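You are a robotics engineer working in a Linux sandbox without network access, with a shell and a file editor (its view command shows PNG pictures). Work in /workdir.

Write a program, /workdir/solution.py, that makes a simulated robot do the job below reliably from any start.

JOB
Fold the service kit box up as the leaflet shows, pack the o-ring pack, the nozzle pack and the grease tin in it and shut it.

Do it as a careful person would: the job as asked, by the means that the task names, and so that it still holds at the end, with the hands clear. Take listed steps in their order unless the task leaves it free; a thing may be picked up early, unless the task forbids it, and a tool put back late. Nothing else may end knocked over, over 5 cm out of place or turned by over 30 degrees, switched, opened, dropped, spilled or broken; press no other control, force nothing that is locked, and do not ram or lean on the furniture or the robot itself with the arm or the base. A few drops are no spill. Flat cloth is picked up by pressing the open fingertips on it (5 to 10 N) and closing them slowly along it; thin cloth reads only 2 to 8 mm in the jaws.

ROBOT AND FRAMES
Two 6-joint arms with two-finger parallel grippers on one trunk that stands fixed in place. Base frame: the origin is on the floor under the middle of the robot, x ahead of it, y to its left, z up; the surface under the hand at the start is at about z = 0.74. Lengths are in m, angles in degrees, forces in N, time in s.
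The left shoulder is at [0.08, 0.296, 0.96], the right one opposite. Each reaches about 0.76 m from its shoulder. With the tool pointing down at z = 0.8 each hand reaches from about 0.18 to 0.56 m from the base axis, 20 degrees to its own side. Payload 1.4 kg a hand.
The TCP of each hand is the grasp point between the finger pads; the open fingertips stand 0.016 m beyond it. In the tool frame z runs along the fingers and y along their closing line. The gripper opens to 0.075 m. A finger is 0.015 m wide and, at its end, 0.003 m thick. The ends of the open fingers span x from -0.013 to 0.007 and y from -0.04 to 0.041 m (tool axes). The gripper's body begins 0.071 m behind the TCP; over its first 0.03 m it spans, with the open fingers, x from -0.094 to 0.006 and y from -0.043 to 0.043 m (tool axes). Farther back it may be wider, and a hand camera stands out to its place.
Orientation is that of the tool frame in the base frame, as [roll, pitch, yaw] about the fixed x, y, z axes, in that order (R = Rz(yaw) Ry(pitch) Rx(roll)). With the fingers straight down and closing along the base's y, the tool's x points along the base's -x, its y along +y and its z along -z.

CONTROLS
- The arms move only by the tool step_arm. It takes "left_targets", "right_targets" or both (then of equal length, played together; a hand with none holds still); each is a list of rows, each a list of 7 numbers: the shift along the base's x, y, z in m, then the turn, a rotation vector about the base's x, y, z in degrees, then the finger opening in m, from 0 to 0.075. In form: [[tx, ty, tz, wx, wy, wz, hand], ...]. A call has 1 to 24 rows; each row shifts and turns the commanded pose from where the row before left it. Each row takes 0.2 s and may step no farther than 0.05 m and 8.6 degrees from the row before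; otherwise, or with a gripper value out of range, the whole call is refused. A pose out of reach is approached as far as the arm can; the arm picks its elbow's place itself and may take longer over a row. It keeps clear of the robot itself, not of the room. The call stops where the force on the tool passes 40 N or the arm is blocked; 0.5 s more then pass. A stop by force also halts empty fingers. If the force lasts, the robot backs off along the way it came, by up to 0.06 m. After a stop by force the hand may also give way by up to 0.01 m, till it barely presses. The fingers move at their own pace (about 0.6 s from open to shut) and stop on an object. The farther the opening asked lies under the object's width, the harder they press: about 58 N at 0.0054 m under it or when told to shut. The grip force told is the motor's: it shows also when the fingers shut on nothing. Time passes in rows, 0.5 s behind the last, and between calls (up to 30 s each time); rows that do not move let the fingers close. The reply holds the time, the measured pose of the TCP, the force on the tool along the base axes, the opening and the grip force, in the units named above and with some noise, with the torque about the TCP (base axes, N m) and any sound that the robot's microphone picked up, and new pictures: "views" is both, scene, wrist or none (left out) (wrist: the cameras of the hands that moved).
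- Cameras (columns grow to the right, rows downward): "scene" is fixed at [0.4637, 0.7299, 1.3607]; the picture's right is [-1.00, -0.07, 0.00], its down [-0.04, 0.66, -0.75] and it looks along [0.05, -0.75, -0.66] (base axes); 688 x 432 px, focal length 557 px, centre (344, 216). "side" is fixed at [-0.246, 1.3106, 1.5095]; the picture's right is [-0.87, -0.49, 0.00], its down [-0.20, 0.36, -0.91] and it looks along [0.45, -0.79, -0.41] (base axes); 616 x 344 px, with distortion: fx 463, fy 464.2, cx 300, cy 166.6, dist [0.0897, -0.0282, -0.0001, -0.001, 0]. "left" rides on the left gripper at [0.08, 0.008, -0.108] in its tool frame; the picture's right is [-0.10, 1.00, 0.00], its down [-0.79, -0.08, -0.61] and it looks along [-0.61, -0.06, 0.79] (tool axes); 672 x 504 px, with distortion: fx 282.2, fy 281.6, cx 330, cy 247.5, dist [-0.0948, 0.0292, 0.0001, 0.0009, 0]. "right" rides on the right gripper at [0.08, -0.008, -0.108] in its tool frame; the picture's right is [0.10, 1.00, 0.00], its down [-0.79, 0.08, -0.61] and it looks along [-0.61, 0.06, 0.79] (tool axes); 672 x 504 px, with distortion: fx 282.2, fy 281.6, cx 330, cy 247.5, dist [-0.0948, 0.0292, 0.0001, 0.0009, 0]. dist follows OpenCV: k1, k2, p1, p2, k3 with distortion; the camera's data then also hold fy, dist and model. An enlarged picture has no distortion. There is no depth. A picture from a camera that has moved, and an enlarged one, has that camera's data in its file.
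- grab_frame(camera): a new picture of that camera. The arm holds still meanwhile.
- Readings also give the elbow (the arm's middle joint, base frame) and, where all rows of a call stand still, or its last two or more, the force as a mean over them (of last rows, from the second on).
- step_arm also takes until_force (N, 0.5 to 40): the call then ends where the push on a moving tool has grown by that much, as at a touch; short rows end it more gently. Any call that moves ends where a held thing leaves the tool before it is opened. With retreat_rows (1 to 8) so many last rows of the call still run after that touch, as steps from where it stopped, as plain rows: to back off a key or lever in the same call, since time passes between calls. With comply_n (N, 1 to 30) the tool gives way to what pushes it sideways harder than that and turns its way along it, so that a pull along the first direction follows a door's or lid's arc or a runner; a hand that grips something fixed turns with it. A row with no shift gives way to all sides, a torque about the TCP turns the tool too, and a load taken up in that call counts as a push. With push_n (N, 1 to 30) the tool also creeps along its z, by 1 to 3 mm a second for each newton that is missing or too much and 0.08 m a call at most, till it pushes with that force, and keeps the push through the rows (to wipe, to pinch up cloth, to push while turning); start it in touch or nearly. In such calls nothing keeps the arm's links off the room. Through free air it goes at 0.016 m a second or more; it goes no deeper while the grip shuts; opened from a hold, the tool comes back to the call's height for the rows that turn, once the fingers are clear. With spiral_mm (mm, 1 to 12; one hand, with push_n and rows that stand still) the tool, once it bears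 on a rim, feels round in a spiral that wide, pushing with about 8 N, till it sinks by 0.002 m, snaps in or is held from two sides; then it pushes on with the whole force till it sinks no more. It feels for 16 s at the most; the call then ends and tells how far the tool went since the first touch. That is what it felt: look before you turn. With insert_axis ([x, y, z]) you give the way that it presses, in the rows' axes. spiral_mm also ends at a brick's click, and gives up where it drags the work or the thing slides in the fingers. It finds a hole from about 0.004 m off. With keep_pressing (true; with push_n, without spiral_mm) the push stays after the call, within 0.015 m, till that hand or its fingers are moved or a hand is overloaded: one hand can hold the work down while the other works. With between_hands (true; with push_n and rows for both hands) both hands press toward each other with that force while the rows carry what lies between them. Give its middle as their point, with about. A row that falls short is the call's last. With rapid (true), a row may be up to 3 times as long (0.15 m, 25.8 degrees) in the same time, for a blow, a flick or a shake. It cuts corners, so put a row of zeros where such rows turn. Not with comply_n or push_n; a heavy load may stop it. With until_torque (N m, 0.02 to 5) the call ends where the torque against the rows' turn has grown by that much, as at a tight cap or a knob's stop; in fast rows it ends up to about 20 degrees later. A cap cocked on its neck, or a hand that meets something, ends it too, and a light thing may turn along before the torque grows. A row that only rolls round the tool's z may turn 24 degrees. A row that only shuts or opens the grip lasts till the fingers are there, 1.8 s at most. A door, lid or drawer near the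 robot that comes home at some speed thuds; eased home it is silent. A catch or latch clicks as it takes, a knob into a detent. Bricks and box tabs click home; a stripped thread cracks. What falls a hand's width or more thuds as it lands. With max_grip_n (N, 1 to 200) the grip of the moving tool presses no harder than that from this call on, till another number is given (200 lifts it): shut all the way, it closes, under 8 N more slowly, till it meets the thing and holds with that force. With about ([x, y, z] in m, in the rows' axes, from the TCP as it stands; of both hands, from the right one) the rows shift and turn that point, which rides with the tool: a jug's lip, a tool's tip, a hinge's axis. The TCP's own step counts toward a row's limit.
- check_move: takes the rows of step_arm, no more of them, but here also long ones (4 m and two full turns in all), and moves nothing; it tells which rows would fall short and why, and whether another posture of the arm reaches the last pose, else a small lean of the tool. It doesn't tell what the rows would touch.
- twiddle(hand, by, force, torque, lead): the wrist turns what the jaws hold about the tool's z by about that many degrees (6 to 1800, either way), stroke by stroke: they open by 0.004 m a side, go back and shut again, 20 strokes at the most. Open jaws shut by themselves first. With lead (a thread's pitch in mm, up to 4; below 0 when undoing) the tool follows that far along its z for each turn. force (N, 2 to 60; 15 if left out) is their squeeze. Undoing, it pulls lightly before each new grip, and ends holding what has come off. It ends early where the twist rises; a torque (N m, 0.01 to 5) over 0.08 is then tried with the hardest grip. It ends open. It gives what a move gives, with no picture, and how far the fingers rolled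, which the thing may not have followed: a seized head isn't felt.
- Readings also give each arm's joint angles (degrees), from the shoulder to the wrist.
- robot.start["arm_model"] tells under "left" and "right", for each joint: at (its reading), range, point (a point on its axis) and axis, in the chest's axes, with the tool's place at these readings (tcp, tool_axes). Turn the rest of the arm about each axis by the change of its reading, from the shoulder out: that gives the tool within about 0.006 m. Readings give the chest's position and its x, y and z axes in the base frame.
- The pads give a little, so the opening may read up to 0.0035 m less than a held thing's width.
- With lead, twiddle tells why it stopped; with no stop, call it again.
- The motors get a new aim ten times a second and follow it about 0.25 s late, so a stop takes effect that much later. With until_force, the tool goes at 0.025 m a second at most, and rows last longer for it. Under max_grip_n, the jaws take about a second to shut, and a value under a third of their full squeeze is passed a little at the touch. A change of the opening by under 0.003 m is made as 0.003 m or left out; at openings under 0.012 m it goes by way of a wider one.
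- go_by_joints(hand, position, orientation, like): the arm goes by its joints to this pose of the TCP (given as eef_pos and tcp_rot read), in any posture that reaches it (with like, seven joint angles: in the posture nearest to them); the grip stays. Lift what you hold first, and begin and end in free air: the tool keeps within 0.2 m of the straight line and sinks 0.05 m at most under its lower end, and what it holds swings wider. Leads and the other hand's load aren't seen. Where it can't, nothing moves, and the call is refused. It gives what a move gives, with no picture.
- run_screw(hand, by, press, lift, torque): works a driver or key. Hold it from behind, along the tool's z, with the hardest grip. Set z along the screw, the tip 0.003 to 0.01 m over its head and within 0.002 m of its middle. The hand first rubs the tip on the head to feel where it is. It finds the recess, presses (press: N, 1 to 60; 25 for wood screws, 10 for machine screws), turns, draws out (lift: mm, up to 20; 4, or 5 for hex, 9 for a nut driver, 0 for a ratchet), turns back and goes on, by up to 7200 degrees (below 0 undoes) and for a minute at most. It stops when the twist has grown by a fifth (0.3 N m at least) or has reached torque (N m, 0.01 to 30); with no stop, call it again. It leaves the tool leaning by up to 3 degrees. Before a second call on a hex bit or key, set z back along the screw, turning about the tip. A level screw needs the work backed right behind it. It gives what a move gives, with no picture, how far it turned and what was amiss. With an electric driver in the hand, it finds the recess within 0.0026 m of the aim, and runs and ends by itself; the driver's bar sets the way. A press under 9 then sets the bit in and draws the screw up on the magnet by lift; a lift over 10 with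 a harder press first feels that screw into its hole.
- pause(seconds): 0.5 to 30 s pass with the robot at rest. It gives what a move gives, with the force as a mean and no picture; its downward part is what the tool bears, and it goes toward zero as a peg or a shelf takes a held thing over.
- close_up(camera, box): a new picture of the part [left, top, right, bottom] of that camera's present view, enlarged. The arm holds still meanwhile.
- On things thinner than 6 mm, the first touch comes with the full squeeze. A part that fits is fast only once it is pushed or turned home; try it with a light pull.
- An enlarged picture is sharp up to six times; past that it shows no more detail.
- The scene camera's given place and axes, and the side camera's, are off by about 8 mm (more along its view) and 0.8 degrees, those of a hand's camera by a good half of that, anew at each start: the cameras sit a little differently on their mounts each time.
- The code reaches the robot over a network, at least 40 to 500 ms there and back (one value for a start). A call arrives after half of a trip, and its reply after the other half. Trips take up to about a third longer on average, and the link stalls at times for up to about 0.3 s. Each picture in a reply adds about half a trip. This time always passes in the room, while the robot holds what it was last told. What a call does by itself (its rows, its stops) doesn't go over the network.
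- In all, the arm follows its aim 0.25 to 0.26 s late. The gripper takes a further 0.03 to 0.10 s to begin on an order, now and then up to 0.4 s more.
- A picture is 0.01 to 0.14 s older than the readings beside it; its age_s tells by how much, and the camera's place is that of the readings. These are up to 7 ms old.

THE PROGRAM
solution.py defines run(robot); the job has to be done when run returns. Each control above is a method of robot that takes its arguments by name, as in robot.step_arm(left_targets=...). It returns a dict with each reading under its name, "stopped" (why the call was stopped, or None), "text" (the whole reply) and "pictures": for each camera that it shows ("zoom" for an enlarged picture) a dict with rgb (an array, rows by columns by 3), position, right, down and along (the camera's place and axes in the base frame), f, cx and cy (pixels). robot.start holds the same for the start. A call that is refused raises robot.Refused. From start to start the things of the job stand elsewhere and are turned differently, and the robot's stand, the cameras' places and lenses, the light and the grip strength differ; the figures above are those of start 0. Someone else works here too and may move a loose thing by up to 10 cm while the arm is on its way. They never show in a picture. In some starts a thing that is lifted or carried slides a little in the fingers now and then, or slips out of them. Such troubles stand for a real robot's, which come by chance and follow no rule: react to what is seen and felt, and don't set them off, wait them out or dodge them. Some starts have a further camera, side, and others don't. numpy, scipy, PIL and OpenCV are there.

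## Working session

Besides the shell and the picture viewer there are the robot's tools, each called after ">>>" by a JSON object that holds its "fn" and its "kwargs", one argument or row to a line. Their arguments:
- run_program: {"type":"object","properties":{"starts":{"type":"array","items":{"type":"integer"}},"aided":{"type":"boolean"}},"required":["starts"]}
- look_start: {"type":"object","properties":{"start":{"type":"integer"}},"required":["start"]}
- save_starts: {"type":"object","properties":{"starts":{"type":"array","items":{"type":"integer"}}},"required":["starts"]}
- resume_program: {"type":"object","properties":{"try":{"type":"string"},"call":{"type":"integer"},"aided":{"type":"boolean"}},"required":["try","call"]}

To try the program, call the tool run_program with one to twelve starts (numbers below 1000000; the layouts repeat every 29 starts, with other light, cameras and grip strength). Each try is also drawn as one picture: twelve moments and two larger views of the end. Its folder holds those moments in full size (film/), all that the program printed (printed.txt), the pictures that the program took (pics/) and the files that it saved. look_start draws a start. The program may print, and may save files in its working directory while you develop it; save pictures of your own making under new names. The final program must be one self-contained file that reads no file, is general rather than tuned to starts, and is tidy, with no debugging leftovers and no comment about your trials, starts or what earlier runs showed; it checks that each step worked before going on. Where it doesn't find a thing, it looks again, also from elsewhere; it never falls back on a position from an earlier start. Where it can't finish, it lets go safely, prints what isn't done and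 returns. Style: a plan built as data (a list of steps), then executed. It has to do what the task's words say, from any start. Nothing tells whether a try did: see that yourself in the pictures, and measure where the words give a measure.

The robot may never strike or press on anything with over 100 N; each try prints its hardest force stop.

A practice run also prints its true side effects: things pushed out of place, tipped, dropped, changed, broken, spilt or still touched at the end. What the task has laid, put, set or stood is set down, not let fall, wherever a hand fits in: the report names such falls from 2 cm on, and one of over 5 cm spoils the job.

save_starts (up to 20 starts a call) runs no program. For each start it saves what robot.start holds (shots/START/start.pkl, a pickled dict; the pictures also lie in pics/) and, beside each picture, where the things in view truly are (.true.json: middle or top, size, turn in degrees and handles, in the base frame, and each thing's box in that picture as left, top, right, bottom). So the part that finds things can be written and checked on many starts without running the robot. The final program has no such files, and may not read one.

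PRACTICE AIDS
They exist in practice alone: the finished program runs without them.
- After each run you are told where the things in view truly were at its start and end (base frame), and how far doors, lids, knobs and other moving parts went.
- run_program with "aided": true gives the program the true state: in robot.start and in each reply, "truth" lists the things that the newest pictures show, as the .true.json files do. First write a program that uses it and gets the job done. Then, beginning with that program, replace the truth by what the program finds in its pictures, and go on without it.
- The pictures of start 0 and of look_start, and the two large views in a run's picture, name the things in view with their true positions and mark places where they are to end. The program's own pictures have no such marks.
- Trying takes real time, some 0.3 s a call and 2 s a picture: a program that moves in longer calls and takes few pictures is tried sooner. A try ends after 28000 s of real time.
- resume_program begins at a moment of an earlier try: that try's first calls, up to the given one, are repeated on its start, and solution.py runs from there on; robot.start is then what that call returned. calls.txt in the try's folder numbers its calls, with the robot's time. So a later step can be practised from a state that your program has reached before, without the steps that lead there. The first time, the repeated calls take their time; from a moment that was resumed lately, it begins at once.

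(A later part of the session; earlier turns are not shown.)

>>> {"fn": "run_program", "kwargs": {
  "starts": [2,6,9,12],
  "aided": true
}}

```text
start 2: the program ran to its end; ended at 286 s after 223 calls; force stops 0; side effects: none; picture: runs/055_start2/film.png
truly, at the start (base frame, m): service kit box middle [0.372, -0.001, 0.741], turned -94.0 degrees; o-ring pack middle [0.488, 0.232, 0.749], turned -163.0 degrees; service kit box inside top [0.374, -0.001, 0.743], turned -94.0 degrees; nozzle pack middle [0.469, -0.18, 0.749], turned 25.0 degrees; grease tin middle [0.334, -0.26, 0.749], turned -130.0 degrees; service kit box right front ear middle [0.27, -0.103, 0.741], turned to -0.0 degrees (shut 90.0, open 0.0); service kit box left front ear middle [0.286, 0.115, 0.741], turned to -0.0 degrees (shut 90.0, open 0.0); service kit box right side middle [0.364, -0.11, 0.741], turned to 0.0 degrees (shut 90.0, open 0.0); service kit box left side middle [0.38, 0.108, 0.741], turned to 0.0 degrees (shut 90.0, open 0.0); service kit box front wall middle [0.281, 0.006, 0.741], turned to -0.0 degrees (shut 90.0, open 0.0); service kit box wall top middle [0.255, 0.008, 0.741], turned to -0.0 degrees (shut 90.0, open 0.0); service kit box inner wall middle [0.23, 0.01, 0.741], turned to 0.0 degrees (shut 90.0, open 0.0); service kit box left back ear middle [0.471, 0.101, 0.741], turned to 0.0 degrees (shut 90.0, open 0.0); service kit box right back ear middle [0.455, -0.116, 0.741], turned to 0.0 degrees (shut 90.0, open 0.0); service kit box back wall middle [0.464, -0.008, 0.741], turned to -0.0 degrees (shut 90.0, open 0.0); service kit box left lid wing middle [0.56, 0.084, 0.741], turned to 0.0 degrees (shut 90.0, open 0.0)
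truly, at the end (base frame, m): service kit box middle [0.374, -0.002, 0.741], turned -93.0 degrees; o-ring pack middle [0.507, 0.251, 0.749], turned 179.0 degrees; service kit box inside top [0.376, -0.002, 0.743], turned -93.0 degrees; nozzle pack middle [0.469, -0.18, 0.749], turned 25.0 degrees; grease tin middle [0.334, -0.26, 0.749], turned -130.0 degrees; service kit box right front ear middle [0.274, -0.106, 0.742], turned to 0.0 degrees (shut 90.0, open 0.0); service kit box left front ear middle [0.285, 0.112, 0.742], turned to 0.0 degrees (shut 90.0, open 0.0); service kit box right side middle [0.368, -0.111, 0.742], turned to 0.0 degrees (shut 90.0, open 0.0); service kit box left side middle [0.379, 0.107, 0.741], turned to -0.0 degrees (shut 90.0, open 0.0); service kit box right back ear middle [0.459, -0.115, 0.742], turned to 0.0 degrees (shut 90.0, open 0.0); service kit box left back ear middle [0.47, 0.102, 0.742], turned to 0.0 degrees (shut 90.0, open 0.0); service kit box wall top middle [0.256, 0.004, 0.742], turned to -0.0 degrees (shut 90.0, open 0.0); service kit box front wall middle [0.282, 0.003, 0.742], turned to 0.0 degrees (shut 90.0, open 0.0); service kit box inner wall middle [0.231, 0.005, 0.742], turned to -0.0 degrees (shut 90.0, open 0.0); adjusting knob middle [0.405, -0.57, 0.853], turned -90.0 degrees; service kit box back wall middle [0.466, -0.007, 0.742], turned to 0.0 degrees (shut 90.0, open 0.0)
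truly, parts that move: service kit box right front ear turns from 90 (shut) to 0 (open) degrees: -0 at the start, -0 to -0 on the way, 0 at the end; service kit box left front ear turns from 90 (shut) to 0 (open) degrees: -0 at the start, -0 to -0 on the way, 0 at the end; service kit box right side turns from 90 (shut) to 0 (open) degrees: 0 at the start, 0 to 0 on the way, 0 at the end; service kit box left side turns from 90 (shut) to 0 (open) degrees: 0 at the start, 0 to 0 on the way, -0 at the end; service kit box front wall turns from 90 (shut) to 0 (open) degrees: -0 at the start, -0 to -0 on the way, 0 at the end; service kit box wall top turns from 90 (shut) to 0 (open) degrees: -0 at the start, -0 to -0 on the way, -0 at the end; service kit box inner wall turns from 90 (shut) to 0 (open) degrees: 0 at the start, 0 to 0 on the way, -0 at the end; service kit box left back ear turns from 90 (shut) to 0 (open) degrees: 0 at the start, 0 to 0 on the way, 0 at the end
[0] find the blank call 0 real0
  survey [4, 4] [0, 0] [0.3 0.4 0.2 0.3 0.1 0.5 0.2 0.3]
  surveyed t36 trust0.00 box[370.6  -0.6] -4.0  || off[ 1.4 -0.4] 0.0 true: 
[1] find the things to pack call 27 real60
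    o-ring pack m0.75 [487. 232. 740.] 17
    nozzle pack m0.72 [ 469. -181.  740.] 24
    grease tin m0.76 [ 335. -260.  740.] 0
[3] lay the blank straight call 30 real64
  look42 cpu0.5 t57 trust1.00 box[371.9  -1.9] -2.6  || off[ 2.1 -0.1] -0.2 true: 
[4] make room for folding call 42 real94
    o-ring pack m0.80 [487. 235. 740.] 17
  look60 cpu0.5 t81 trust1.00 box[372.2  -1.5] -2.6  || off[ 1.8 -0.5] -0.3 true: 
    o-ring pack m0.80 [506. 254. 740.] 0
  look78 cpu0.5 t104 trust1.00 box[372.2  -1.4] -2.6  || off[ 1.8 -0.6] -0.3 true:  !gre[-3.8  0.6] 0 m0.72 tilt0
    o-ring pack m0.80 [505. 254. 740.] 0
  look98 cpu0.5 t129 trust1.00 box[372.4  -1.4] -2.6  || off[ 1.6 -0.6] -0.3 true:  !gre[-3.6  0.6] 0 m0.72 tilt0
    o-ring pack m0.80 [507. 253. 740.] 0
  look122 cpu0.5 t159 trust1.00 box[372.1  -1.4] -2.6  || off[ 1.9 -0.6] -0.3 true: 
    o-ring pack m0.80 [502. 254. 740.] 0
  look142 cpu0.5 t184 trust1.00 box[372.1  -1.5] -2.6  || off[ 1.9 -0.5] -0.3 true: 
    o-ring pack m0.80 [506. 254. 740.] 0
  look162 cpu0.5 t210 trust1.00 box[372.1  -1.4] -2.6  || off[ 1.9 -0.6] -0.3 true: 
    o-ring pack m0.80 [504. 254. 740.] 0
  look183 cpu0.5 t236 trust1.00 box[372.1  -1.3] -2.6  || off[ 1.9 -0.7] -0.3 true: 
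    o-ring pack m0.80 [505. 254. 740.] 0
  look205 cpu0.5 t263 trust1.00 box[372.   -1.2] -2.5  || off[ 2.  -0.8] -0.3 true: 
    o-ring pack m0.80 [506. 254. 740.] 0
  look223 cpu0.5 t286 trust1.00 box[372.   -1.3] -2.6  || off[ 2.  -0.7] -0.3 true: 
FAILED make room for folding
cost {'step_arm': (167, 332), 'go_by_joints': (2, 2), 'grab_frame': (23, 31), 'close_up': (31, 33)}

start 6: the program ran to its end; ended at 339 s after 238 calls; force stops 0; side effects: none; picture: runs/055_start6/film.png
truly, at the start (base frame, m): service kit box middle [0.465, -0.056, 0.741], turned -77.0 degrees; o-ring pack middle [0.579, 0.168, 0.749], turned -129.0 degrees; service kit box inside top [0.467, -0.055, 0.743], turned -77.0 degrees; nozzle pack middle [0.683, -0.324, 0.749], turned 108.0 degrees; grease tin middle [0.598, -0.257, 0.749], turned 93.0 degrees; service kit box left front ear middle [0.349, 0.029, 0.741], turned to -0.0 degrees (shut 90.0, open 0.0); service kit box inner wall middle [0.326, -0.089, 0.741], turned to -0.0 degrees (shut 90.0, open 0.0); service kit box wall top middle [0.351, -0.083, 0.741], turned to -0.0 degrees (shut 90.0, open 0.0); service kit box right front ear middle [0.399, -0.184, 0.741], turned to -0.0 degrees (shut 90.0, open 0.0); service kit box front wall middle [0.376, -0.077, 0.741], turned to -0.0 degrees (shut 90.0, open 0.0); service kit box left side middle [0.44, 0.05, 0.741], turned to 0.0 degrees (shut 90.0, open 0.0); service kit box right side middle [0.491, -0.162, 0.741], turned to 0.0 degrees (shut 90.0, open 0.0); service kit box left back ear middle [0.529, 0.071, 0.741], turned to 0.0 degrees (shut 90.0, open 0.0); service kit box back wall middle [0.555, -0.035, 0.741], turned to -0.0 degrees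 (shut 90.0, open 0.0); service kit box right back ear middle [0.579, -0.141, 0.741], turned to 0.0 degrees (shut 90.0, open 0.0); service kit box left lid wing middle [0.619, 0.082, 0.741], turned to 0.0 degrees (shut 90.0, open 0.0)
truly, at the end (base frame, m): service kit box middle [0.38, -0.01, 0.741], turned -89.0 degrees; o-ring pack middle [0.509, 0.241, 0.749], turned -2.0 degrees; service kit box inside top [0.382, -0.01, 0.743], turned -89.0 degrees; nozzle pack middle [0.683, -0.324, 0.749], turned 108.0 degrees; grease tin middle [0.598, -0.257, 0.749], turned 93.0 degrees; service kit box right front ear middle [0.289, -0.122, 0.742], turned to 0.1 degrees (shut 90.0, open 0.0); service kit box left front ear middle [0.283, 0.096, 0.742], turned to 0.2 degrees (shut 90.0, open 0.0); service kit box left side middle [0.378, 0.099, 0.741], turned to 0.0 degrees (shut 90.0, open 0.0); service kit box right side middle [0.383, -0.12, 0.742], turned to 0.0 degrees (shut 90.0, open 0.0); service kit box left back ear middle [0.469, 0.101, 0.742], turned to 0.4 degrees (shut 90.0, open 0.0); service kit box wall top middle [0.263, -0.013, 0.741], turned to -0.0 degrees (shut 90.0, open 0.0); service kit box front wall middle [0.289, -0.013, 0.741], turned to -0.2 degrees (shut 90.0, open 0.0); service kit box inner wall middle [0.237, -0.014, 0.741], turned to -0.0 degrees (shut 90.0, open 0.0); service kit box right back ear middle [0.474, -0.117, 0.742], turned to 0.4 degrees (shut 90.0, open 0.0); service kit box back wall middle [0.472, -0.008, 0.742], turned to -0.0 degrees (shut 90.0, open 0.0); service kit box left lid wing middle [0.559, 0.093, 0.742], turned to 0.0 degrees (shut 90.0, open 0.0)
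truly, parts that move: service kit box left front ear turns from 90 (shut) to 0 (open) degrees: -0 at the start, -0 to 0.2 on the way, 0.2 at the end; service kit box inner wall turns from 90 (shut) to 0 (open) degrees: -0 at the start, -0 to -0 on the way, -0 at the end; service kit box wall top turns from 90 (shut) to 0 (open) degrees: -0 at the start, -0 to -0 on the way, -0 at the end; service kit box right front ear turns from 90 (shut) to 0 (open) degrees: -0 at the start, -0 to 0.1 on the way, 0.1 at the end; service kit box front wall turns from 90 (shut) to 0 (open) degrees: -0 at the start, -0.2 to -0 on the way, -0.2 at the end; service kit box left side turns from 90 (shut) to 0 (open) degrees: 0 at the start, 0 to 0 on the way, 0 at the end; service kit box right side turns from 90 (shut) to 0 (open) degrees: 0 at the start, 0 to 0.1 on the way, 0 at the end; service kit box left back ear turns from 90 (shut) to 0 (open) degrees: 0 at the start, 0 to 0.4 on the way, 0.4 at the end
] 2.8  || off[  1.  -10.5] -1.1 true:  !o-r[ 3.  -6.5] -2 m0.51 tilt0 !noz[-10.   -4.5] -4 m0.71 tilt0 !gre[-7.  -4.5] 0 m0.72 tilt0
[4] make room for folding call 57 real138
    o-ring pack m0.78 [576. 182. 740.] 53
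  look78 cpu0.5 t122 trust1.00 box[379.2   0.7] 2.8  || off[  0.8 -10.7] -1.1 true:  !o-r[ 5.2 -4.3] -1 m0.53 tilt0 !noz[-10.8  -5.3] -2 m0.70 tilt0 !gre[-7.8 -4.3] 0 m0.74 tilt0
    o-ring pack m0.35 None 
    o-ring pack m0.33 None 
    o-ring pack m0.38 None 
    o-ring pack m0.42 None 
make room for folding: the o-ring pack is nowhere to be seen
  look102 cpu0.4 t151 trust0.99 box[379.1   0.5] 2.8  || off[  0.9 -10.5] -1.1 true:  !o-r[ 5.1 -1.5] -1 m0.45 tilt0 !noz[-10.9  -5.5] -2 m0.71 tilt0 !gre[-6.9 -4.5] 0 m0.72 tilt0
    o-ring pack m0.44 [410. 259. 740.] 0
  look122 cpu0.5 t178 trust1.00 box[379.    0.7] 2.8 IW=3 || off[  1.  -10.7] -1.1 true: IW=-0 !o-r[ 6.  -4.3] -1 m0.55 tilt0 !noz[-11.   -5.3] -2 m0.71 tilt0 !gre[-7.  -4.3] 0 m0.73 tilt0
    o-ring pack m0.56 [505. 255. 740.] 0
  look144 cpu0.5 t208 trust0.99 box[379.    0.7] 2.8 IW=3 || off[  1.  -10.7] -1.1 true: IW=-0 !o-r[ 6.  -3.3] -2 m0.54 tilt0 !noz[-12.   -5.3] -2 m0.68 tilt0 !gre[-7.  -4.3] 0 m0.71 tilt0
    o-ring pack m0.51 [502. 254. 740.] 0
  look163 cpu0.5 t234 trust0.99 box[379.1   0.8] 2.8 IW=3 || off[  0.9 -10.8] -1.1 true: IW=-0 !o-r[ 5.1 -4.2] -2 m0.53 tilt0 !noz[-11.9  -5.2] -2 m0.66 tilt0 !gre[-7.9 -4.2] 0 m0.69 tilt0
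    o-ring pack m0.57 [508. 254. 740.] 0
  look181 cpu0.5 t260 trust0.99 box[378.9   1. ] 2.9 IW=3 || off[  1.1 -11. ] -1.2 true: IW=-0 !o-r[ 4.9 -4. ] -1 m0.52 tilt0 !noz[-12.1  -5. ] -2 m0.67 tilt0 !gre[-8.1 -4. ] 0 m0.69 tilt0
    o-ring pack m0.57 [508. 255. 740.] 0
  look202 cpu0.5 t288 trust0.99 box[379.    0.8] 2.8 IW=3 || off[  1.  -10.8] -1.1 true: IW=-0 !o-r[ 6.  -4.2] -1 m0.54 tilt0 !noz[-11.   -6.2] -2 m0.70 tilt0 !gre[-7.  -4.2] 0 m0.70 tilt0
    o-ring pack m0.55 [502. 256. 740.] 0
  look222 cpu0.5 t315 trust0.99 box[378.9   0.8] 2.8 WT=-3 IW=4 || off[  1.1 -10.8] -1.1 true: WT=-0 IW=-0 !o-r[ 5.9 -4.2] -1 m0.53 tilt0 !noz[-11.1  -5.2] -2 m0.69 tilt0 !gre[-7.1 -4.2] 0 m0.71 tilt0
    o-ring pack m0.56 [507. 256. 740.] 0
  look238 cpu0.5 t338 trust0.99 box[379.3   0.6] 2.9 IW=3 || off[  0.7 -10.6] -1.2 true: IW=-0 !o-r[ 5.3 -4.4] -2 m0.54 tilt0 !noz[-11.7  -5.4] -2 m0.70 tilt0 !gre[-7.7 -4.4] 0 m0.72 tilt0
FAILED make room for folding
cost {'step_arm': (170, 385), 'go_by_joints': (2, 3), 'grab_frame': (32, 46), 'close_up': (34, 39)}

start 9: the program crashed; ended at 253 s after 168 calls; force stops 5, the hardest at 40 N; side effects: kit mailer back is still touched; kit mailer left side is still touched; picture: runs/055_start9/film.png
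truly, at the start (base frame, m): service kit box middle [0.454, 0.074, 0.741], turned -61.0 degrees; o-ring pack middle [0.39, 0.275, 0.749], turned 121.0 degrees; service kit box inside top [0.455, 0.075, 0.743], turned -61.0 degrees; nozzle pack middle [0.442, -0.241, 0.749], turned -100.0 degrees; grease tin middle [0.608, -0.087, 0.749], turned -153.0 degrees; service kit box left front ear middle [0.319, 0.124, 0.741], turned to -0.0 degrees (shut 90.0, open 0.0); service kit box left side middle [0.401, 0.17, 0.741], turned to 0.0 degrees (shut 90.0, open 0.0); service kit box front wall middle [0.374, 0.03, 0.741], turned to -0.0 degrees (shut 90.0, open 0.0); service kit box wall top middle [0.351, 0.017, 0.741], turned to -0.0 degrees (shut 90.0, open 0.0); service kit box right front ear middle [0.424, -0.067, 0.741], turned to -0.0 degrees (shut 90.0, open 0.0); service kit box inner wall middle [0.329, 0.005, 0.741], turned to 0.0 degrees (shut 90.0, open 0.0); service kit box left back ear middle [0.481, 0.213, 0.741], turned to 0.0 degrees (shut 90.0, open 0.0); service kit box right side middle [0.507, -0.022, 0.741], turned to 0.0 degrees (shut 90.0, open 0.0); service kit box back wall middle [0.534, 0.118, 0.741], turned to -0.0 degrees (shut 90.0, open 0.0); service kit box left lid wing middle [0.565, 0.248, 0.741], turned to 0.0 degrees (shut 90.0, open 0.0); service kit box right back ear middle [0.586, 0.022, 0.741], turned to 0.0 degrees (shut 90.0, open 0.0)
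truly, at the end (base frame, m): service kit box middle [0.365, -0.025, 0.742], turned -75.0 degrees; o-ring pack middle [0.39, 0.275, 0.749], turned 121.0 degrees; service kit box inside top [0.367, -0.025, 0.743], turned -75.0 degrees; nozzle pack middle [0.442, -0.241, 0.749], turned -100.0 degrees; grease tin middle [0.499, -0.275, 0.749], turned -150.0 degrees; service kit box left side middle [0.337, 0.08, 0.741], turned to -0.0 degrees (shut 90.0, open 0.0); service kit box back wall middle [0.454, -0.002, 0.741], turned to 0.0 degrees (shut 90.0, open 0.0); service kit box left back ear middle [0.425, 0.104, 0.742], turned to 1.0 degrees (shut 90.0, open 0.0); service kit box right back ear middle [0.482, -0.107, 0.742], turned to 0.3 degrees (shut 90.0, open 0.0); service kit box lid middle [0.538, 0.021, 0.742], turned to 0.0 degrees (shut 90.0, open 0.0); service kit box right lid wing middle [0.566, -0.074, 0.742], turned to 0.1 degrees (shut 90.0, open 0.0); service kit box right side middle [0.394, -0.131, 0.742], turned to 0.2 degrees (shut 90.0, open 0.0); service kit box left front ear middle [0.246, 0.055, 0.742], turned to 0.5 degrees (shut 90.0, open 0.0); service kit box left lid wing middle [0.515, 0.117, 0.742], turned to 0.1 degrees (shut 90.0, open 0.0); service kit box lid flap middle [0.617, 0.042, 0.742], turned to 0.0 degrees (shut 90.0, open 0.0); service kit box front wall middle [0.277, -0.049, 0.742], turned to 0.0 degrees (shut 90.0, open 0.0)
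truly, parts that move: service kit box left front ear turns from 90 (shut) to 0 (open) degrees: -0 at the start, -0 to 0.6 on the way, 0.5 at the end; service kit box left side turns from 90 (shut) to 0 (open) degrees: 0 at the start, -0.1 to 0.1 on the way, -0 at the end; service kit box front wall turns from 90 (shut) to 0 (open) degrees: -0 at the start, -0 to 0.1 on the way, 0 at the end; service kit box wall top turns from 90 (shut) to 0 (open) degrees: -0 at the start, -0 to -0 on the way, 0 at the end; service kit box right front ear turns from 90 (shut) to 0 (open) degrees: -0 at the start, -0 to 0.3 on the way, 0.3 at the end; service kit box inner wall turns from 90 (shut) to 0 (open) degrees: 0 at the start, 0 to 0 on the way, -0 at the end; service kit box left back ear turns from 90 (shut) to 0 (open) degrees: 0 at the start, 0 to 1 on the way, 1 at the end; service kit box right side turns from 90 (shut) to 0 (open) degrees: 0 at the start, 0 to 0.2 on the way, 0.2 at the end
 short by 0.007 m and 6.0 degrees)", 'stopped in row 2 (right hand): the force on the tool passed its limit at 40 N (the readings are from after the stop); the commanded pose is now the measured one']
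lay the blank straight: stopped in row 2 (right hand): the force on the tool passed its limit at 40 N (the readings are from after the stop); the commanded pose is now the measured one
  call 155 ['stopped in row 7 (right hand): the force on the tool passed its limit at 40 N (the readings are from after the stop); the commanded pose is now the measured one']
lay the blank straight: stopped in row 7 (right hand): the force on the tool passed its limit at 40 N (the readings are from after the stop); the commanded pose is now the measured one
  call 165 ['right hand out of reach, approached as far as the arm can: row 7 (row 7: the arm would meet the other arm; short by 0.007 m and 2.0 degrees)']
  call 166 ["right hand out of reach, approached as far as the arm can: row 2 (row 2: the arm can't take that pose from this posture; short by 0.007 m and 1.0 degrees)"]
lay the blank straight: the right hand does not reach [ 0.5 -0.   0.8]
FAILED lay the blank straight
  call 168 ["right hand out of reach, approached as far as the arm can: row 1 (row 1: the arm can't take that pose from this posture; short by 0.045 m and 3.0 degrees)", 'stopped in row 2 (right hand): the force on the tool passed its limit at 40 N (the readings are from after the stop); the commanded pose is now the measured one']
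Traceback (most recent call last):
  File "solution.py", line 1910, in run
    job.withdraw(); print('cost',{k:(n,round(t)) for k,(n,t) in COST.items()})
    ~~~~~~~~~~~~^^
  File "solution.py", line 1706, in withdraw
    self.rig.go(hand, here, here.moved(-.035 * arm.T[:3, 2] + .005 * UP), speed=.05)
    ~~~~~~~~~~~^^^^^^^^^^^^^^^^^^^^^^^^^^^^^^^^^^^^^^^^^^^^^^^^^^^^^^^^^^^^^^^^^^^^^
  File "solution.py", line 466, in go
    self.move({hand: ways}, speed, **options)
    ~~~~~~~~~^^^^^^^^^^^^^^^^^^^^^^^^^^^^^^^^
  File "solution.py", line 459, in move
    raise Trouble(reply["stopped"])
<run_path>.Trouble: stopped in row 2 (right hand): the force on the tool passed its limit at 40 N (the readings are from after the stop); the commanded pose is now the measured one

start 12: the program ran to its end; ended at 524 s after 357 calls; force stops 0; side effects: none; picture: runs/055_start12/film.png
truly, at the start (base frame, m): service kit box middle [0.439, -0.152, 0.741], turned -105.0 degrees; o-ring pack middle [0.258, 0.051, 0.749], turned -33.0 degrees; service kit box inside top [0.44, -0.152, 0.743], turned -105.0 degrees; nozzle pack middle [0.326, -0.313, 0.749], turned -179.0 degrees; grease tin middle [0.54, -0.359, 0.749], turned -15.0 degrees; service kit box left front ear middle [0.376, -0.022, 0.741], turned to -0.0 degrees (shut 90.0, open 0.0); service kit box inner wall middle [0.3, -0.115, 0.741], turned to 0.0 degrees (shut 90.0, open 0.0); service kit box wall top middle [0.325, -0.122, 0.741], turned to -0.0 degrees (shut 90.0, open 0.0); service kit box front wall middle [0.35, -0.128, 0.741], turned to -0.0 degrees (shut 90.0, open 0.0); service kit box right front ear middle [0.319, -0.233, 0.741], turned to -0.0 degrees (shut 90.0,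 open 0.0); service kit box left side middle [0.467, -0.047, 0.741], turned to 0.0 degrees (shut 90.0, open 0.0); service kit box right side middle [0.41, -0.257, 0.741], turned to 0.0 degrees (shut 90.0, open 0.0); service kit box right back ear middle [0.498, -0.281, 0.741], turned to 0.0 degrees (shut 90.0, open 0.0); service kit box left back ear middle [0.555, -0.07, 0.741], turned to 0.0 degrees (shut 90.0, open 0.0); adjusting knob middle [0.455, -0.62, 0.853], turned -90.0 degrees; service kit box back wall middle [0.527, -0.176, 0.741], turned to -0.0 degrees (shut 90.0, open 0.0)
truly, at the end (base frame, m): service kit box middle [0.372, 0.001, 0.742], turned -93.0 degrees; o-ring pack middle [0.493, 0.256, 0.749], turned 0.0 degrees; service kit box inside top [0.374, 0.001, 0.743], turned -93.0 degrees; nozzle pack middle [0.326, -0.313, 0.749], turned -179.0 degrees; grease tin middle [0.54, -0.359, 0.749], turned -15.0 degrees; service kit box left front ear middle [0.283, 0.114, 0.742], turned to 0.2 degrees (shut 90.0, open 0.0); service kit box right front ear middle [0.273, -0.104, 0.742], turned to 0.1 degrees (shut 90.0, open 0.0); service kit box right side middle [0.367, -0.108, 0.741], turned to -0.0 degrees (shut 90.0, open 0.0); service kit box left side middle [0.377, 0.11, 0.741], turned to -0.0 degrees (shut 90.0, open 0.0); service kit box right back ear middle [0.458, -0.112, 0.742], turned to 0.3 degrees (shut 90.0, open 0.0); service kit box wall top middle [0.254, 0.006, 0.742], turned to 0.0 degrees (shut 90.0, open 0.0); service kit box front wall middle [0.28, 0.005, 0.742], turned to 0.0 degrees (shut 90.0, open 0.0); service kit box inner wall middle [0.229, 0.008, 0.742], turned to -0.0 degrees (shut 90.0, open 0.0); service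 kit box left back ear middle [0.468, 0.106, 0.742], turned to 0.2 degrees (shut 90.0, open 0.0); folded work t-shirt middle [0.429, 0.503, 0.769], turned -89.0 degrees; folded work t-shirt middle [0.436, 0.506, 0.749], turned -91.0 degrees
truly, parts that move: service kit box left front ear turns from 90 (shut) to 0 (open) degrees: -0 at the start, -0 to 0.2 on the way, 0.2 at the end; service kit box inner wall turns from 90 (shut) to 0 (open) degrees: 0 at the start, 0 to 0 on the way, -0 at the end; service kit box wall top turns from 90 (shut) to 0 (open) degrees: -0 at the start, -0 to -0 on the way, 0 at the end; service kit box front wall turns from 90 (shut) to 0 (open) degrees: -0 at the start, -0 to -0 on the way, 0 at the end; service kit box right front ear turns from 90 (shut) to 0 (open) degrees: -0 at the start, -0 to 0.1 on the way, 0.1 at the end; service kit box left side turns from 90 (shut) to 0 (open) degrees: 0 at the start, 0 to 0.1 on the way, -0 at the end; service kit box right side turns from 90 (shut) to 0 (open) degrees: 0 at the start, 0 to 0.1 on the way, -0 at the end; service kit box right back ear turns from 90 (shut) to 0 (open) degrees: 0 at the start, 0 to 0.3 on the way, 0.3 at the end
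ght hand out of reach, approached as far as the arm can: row 11 (row 11: the arm would meet the other arm; short by 0.007 m and 1.0 degrees)']
  call 59 ['left hand out of reach, approached as far as the arm can: row 1 (row 1: the arm would meet the other arm; short by 0.035 m and 2.0 degrees)']
  look67 cpu1.1 t96 trust1.00 box[424.5 -91.5] -15.4  || off[-7.5  2.5] 0.2 true: 
  call 78 ['right hand out of reach, approached as far as the arm can: row 9 (row 9: the arm would meet the other arm; short by 0.007 m and 1.0 degrees)']
  call 80 ['left hand out of reach, approached as far as the arm can: row 1 (row 1: joint 4 at its end (1 is at the shoulder); short by 0.025 m and 1.0 degrees)']
  look87 cpu0.6 t128 trust1.00 box[412.2 -58.2] -14.4  || off[-8.2  2.2] -0.0 true: 
  look101 cpu0.6 t154 trust1.00 box[393.1 -13. ] -9.9  || off[-8.1  2. ] 0.2 true: 
  look117 cpu0.5 t180 trust1.00 box[386.2  -2.6] -6.5  || off[-7.2  1.6] 0.2 true: 
  look133 cpu0.5 t207 trust1.00 box[384.6  -1.2] -5.3  || off[-7.6  2.2] 0.2 true: 
  look147 cpu0.5 t231 trust1.00 box[380.9  -2.1] -4.3  || off[-7.9  2.1] 0.3 true: 
  look160 cpu0.5 t254 trust1.00 box[379.6  -0.7] -2.6  || off[-7.6  1.7] 0.3 true: 
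[4] make room for folding call 160 real364
    o-ring pack m0.75 [505. 254. 740.] 0
  look183 cpu0.5 t285 trust1.00 box[380.   -0.7] -2.6  || off[-8.   1.7] 0.3 true: 
    o-ring pack m0.75 [498. 255. 740.] 0
  look204 cpu0.6 t314 trust1.00 box[379.8  -0.7] -2.6  || off[-7.8  1.7] 0.3 true: 
    o-ring pack m0.76 [504. 254. 740.] 0
  look225 cpu0.5 t342 trust1.00 box[379.7  -0.6] -2.6  || off[-7.7  1.6] 0.3 true: 
    o-ring pack m0.77 [502. 254. 740.] 0
  look247 cpu0.6 t373 trust1.00 box[379.7  -0.7] -2.6  || off[-7.7  1.7] 0.3 true: 
    o-ring pack m0.75 [504. 255. 740.] 0
  look270 cpu0.5 t404 trust1.00 box[379.7  -0.7] -2.6  || off[-7.7  1.7] 0.3 true: 
    o-ring pack m0.74 [509. 254. 740.] 0
  look295 cpu0.5 t438 trust1.00 box[379.7  -0.7] -2.6  || off[-7.7  1.7] 0.3 true: 
    o-ring pack m0.75 [498. 254. 740.] 0
  look314 cpu0.6 t465 trust1.00 box[379.7  -0.7] -2.6  || off[-7.7  1.7] 0.3 true: 
    o-ring pack m0.75 [504. 254. 740.] 0
  look334 cpu0.6 t492 trust1.00 box[379.8  -0.7] -2.6  || off[-7.8  1.7] 0.3 true: 
    o-ring pack m0.75 [509. 254. 740.] 0
  look357 cpu0.5 t523 trust1.00 box[379.8  -0.7] -2.6  || off[-7.8  1.7] 0.3 true: 
FAILED make room for folding
cost {'step_arm': (275, 632), 'go_by_joints': (6, 9), 'grab_frame': (24, 34), 'close_up': (52, 63)}
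```

```bash
cd /workdir; grep -v "^    \|^  File" runs/055_start9/printed.txt | cut -c1-190 | head -32; python3 -c "
import cv2,numpy as np,glob
f=sorted(glob.glob('runs/055_start9/film/*.png')); print(f[4:])
ims=[cv2.imread(n) for n in (f[5],f[7],f[9],f[11])]
cv2.imwrite('tmp/a.png',np.vstack([np.hstack(ims[:2]),np.hstack(ims[2:])]))"
```

```text
[0] find the blank call 0 real0
  survey [0, 0] [0, 0] []
find the blank: the hands' cameras show too little of the blank
  survey [4, 3] [0, 0] [0.3 0.1 0.2 0.2 0.1 0.3 0.2]
  surveyed t66 trust0.00 box[451.3  66.8] 27.7  || off[2.7 7.2] 0.9 true: 
[1] find the things to pack call 45 real101
[2] clear the blank's way call 48 real104
  look65 cpu0.5 t94 trust0.99 box[451.4  66.5] 27.7  || off[2.6 7.5] 0.9 true:  !o-r[-3.6 -1.5] 1 m0.71 tilt0 !noz[5.4 0.5] 0 m0.84 tilt0
  look84 cpu0.5 t120 trust0.99 box[451.2  66.9] 27.7  || off[2.8 7.1] 0.9 true:  !o-r[-3.8 -1.1] 1 m0.71 tilt0 !noz[4.2 0.9] 0 m0.77 tilt0 !gre[4.2 1.9] 0 m0.79 tilt0
[3] lay the blank straight call 84 real175
  call 96 ['stopped in row 11 (left hand): the arm was blocked (hand on something outside); the commanded pose is now the measured one']
lay the blank straight: stopped in row 11 (left hand): the arm was blocked (hand on something outside); the commanded pose is now the measured one
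  look106 cpu0.6 t154 trust0.99 box[427.6  39.1] 27.0  || off[3.4 6.9] 1.1 true:  !o-r[-4.4 -0.9] 1 m0.71 tilt0 !noz[ 6.6 -0.9] 2 m0.80 tilt0 !gre[ 7.6 -0.9] 0 m0.77 tilt0
  call 114 ['right hand out of reach, approached as far as the arm can: row 7 (row 7: the arm would meet the other arm; short by 0.005 m and 1.0 degrees)']
  call 115 ["right hand out of reach, approached as far as the arm can: row 2 (row 2: the arm can't take that pose from this posture; short by 0.008 m and 1.0 degrees)"]
lay the blank straight: the right hand does not reach [ 0.5 -0.   0.8]
  call 117 ['stopped in row 4 (right hand): the force on the tool passed its limit at 40 N (the readings are from after the stop); the commanded pose is now the measured one']
lay the blank straight: stopped in row 4 (right hand): the force on the tool passed its limit at 40 N (the readings are from after the stop); the commanded pose is now the measured one
  call 119 ['stopped in row 6 (right hand): the force on the tool passed its limit at 40 N (the readings are from after the stop); the commanded pose is now the measured one']
lay the blank straight: stopped in row 6 (right hand): the force on the tool passed its limit at 40 N (the readings are from after the stop); the commanded pose is now the measured one
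  call 133 ['right hand out of reach, approached as far as the arm can: row 7 (row 7: the arm would meet the other arm; short by 0.007 m and 1.0 degrees)']
  call 134 ["right hand out of reach, approached as far as the arm can: row 2 (row 2: the arm can't take that pose from this posture; short by 0.007 m and 0.0 degrees)"]
lay the blank straight: the right hand does not reach [ 0.5 -0.   0.8]
lay the blank straight: the right hand does not reach [ 0.5 -0.   0.8]
lay the blank straight: the right hand does not reach [ 0.5 -0.   0.8]
  call 148 ["right hand out of reach, approached as far as the arm can: row 1 (row 1: the arm can't take that pose from this posture; short by 0.034 m and 2.0 degrees)"]
  call 149 ["right hand out of reach, approached as far as the arm can: row 1 (row 1: the arm can't take that pose from this posture; short by 0.036 m and 5.0 degrees)"]
  call 150 ["right hand out of reach, approached as far as the arm can: row 1 (row 1: the arm can't take that pose from this posture; short by 0.011 m and 5.0 degrees)"]
  call 151 ["right hand out of reach, approached as far as the arm can: row 1 (row 1: the arm can't take that pose from this posture; short by 0.009 m and 5.0 degrees)"]
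  call 152 ["right hand out of reach, approached as far as the arm can: row 1 (row 1: the arm can't take that pose from this posture; short by 0.008 m and 5.0 degrees)"]
  call 153 ["right hand out of reach, approached as far as the arm can: row 1 (row 1: the arm can't take that pose from this posture; short by 0.007 m and 6.0 degrees)", 'stopped in row 2 (r
lay the blank straight: stopped in row 2 (right hand): the force on the tool passed its limit at 40 N (the readings are from after the stop); the commanded pose is now the measured one
['runs/055_start9/film/04_67s.png', 'runs/055_start9/film/05_84s.png', 'runs/055_start9/film/06_109s.png', 'runs/055_start9/film/07_134s.png', 'runs/055_start9/film/08_160s.png', 'runs/055_start9/film/09_191s.png', 'runs/055_start9/film/10_225s.png', 'runs/055_start9/film/11_253s.png']
```

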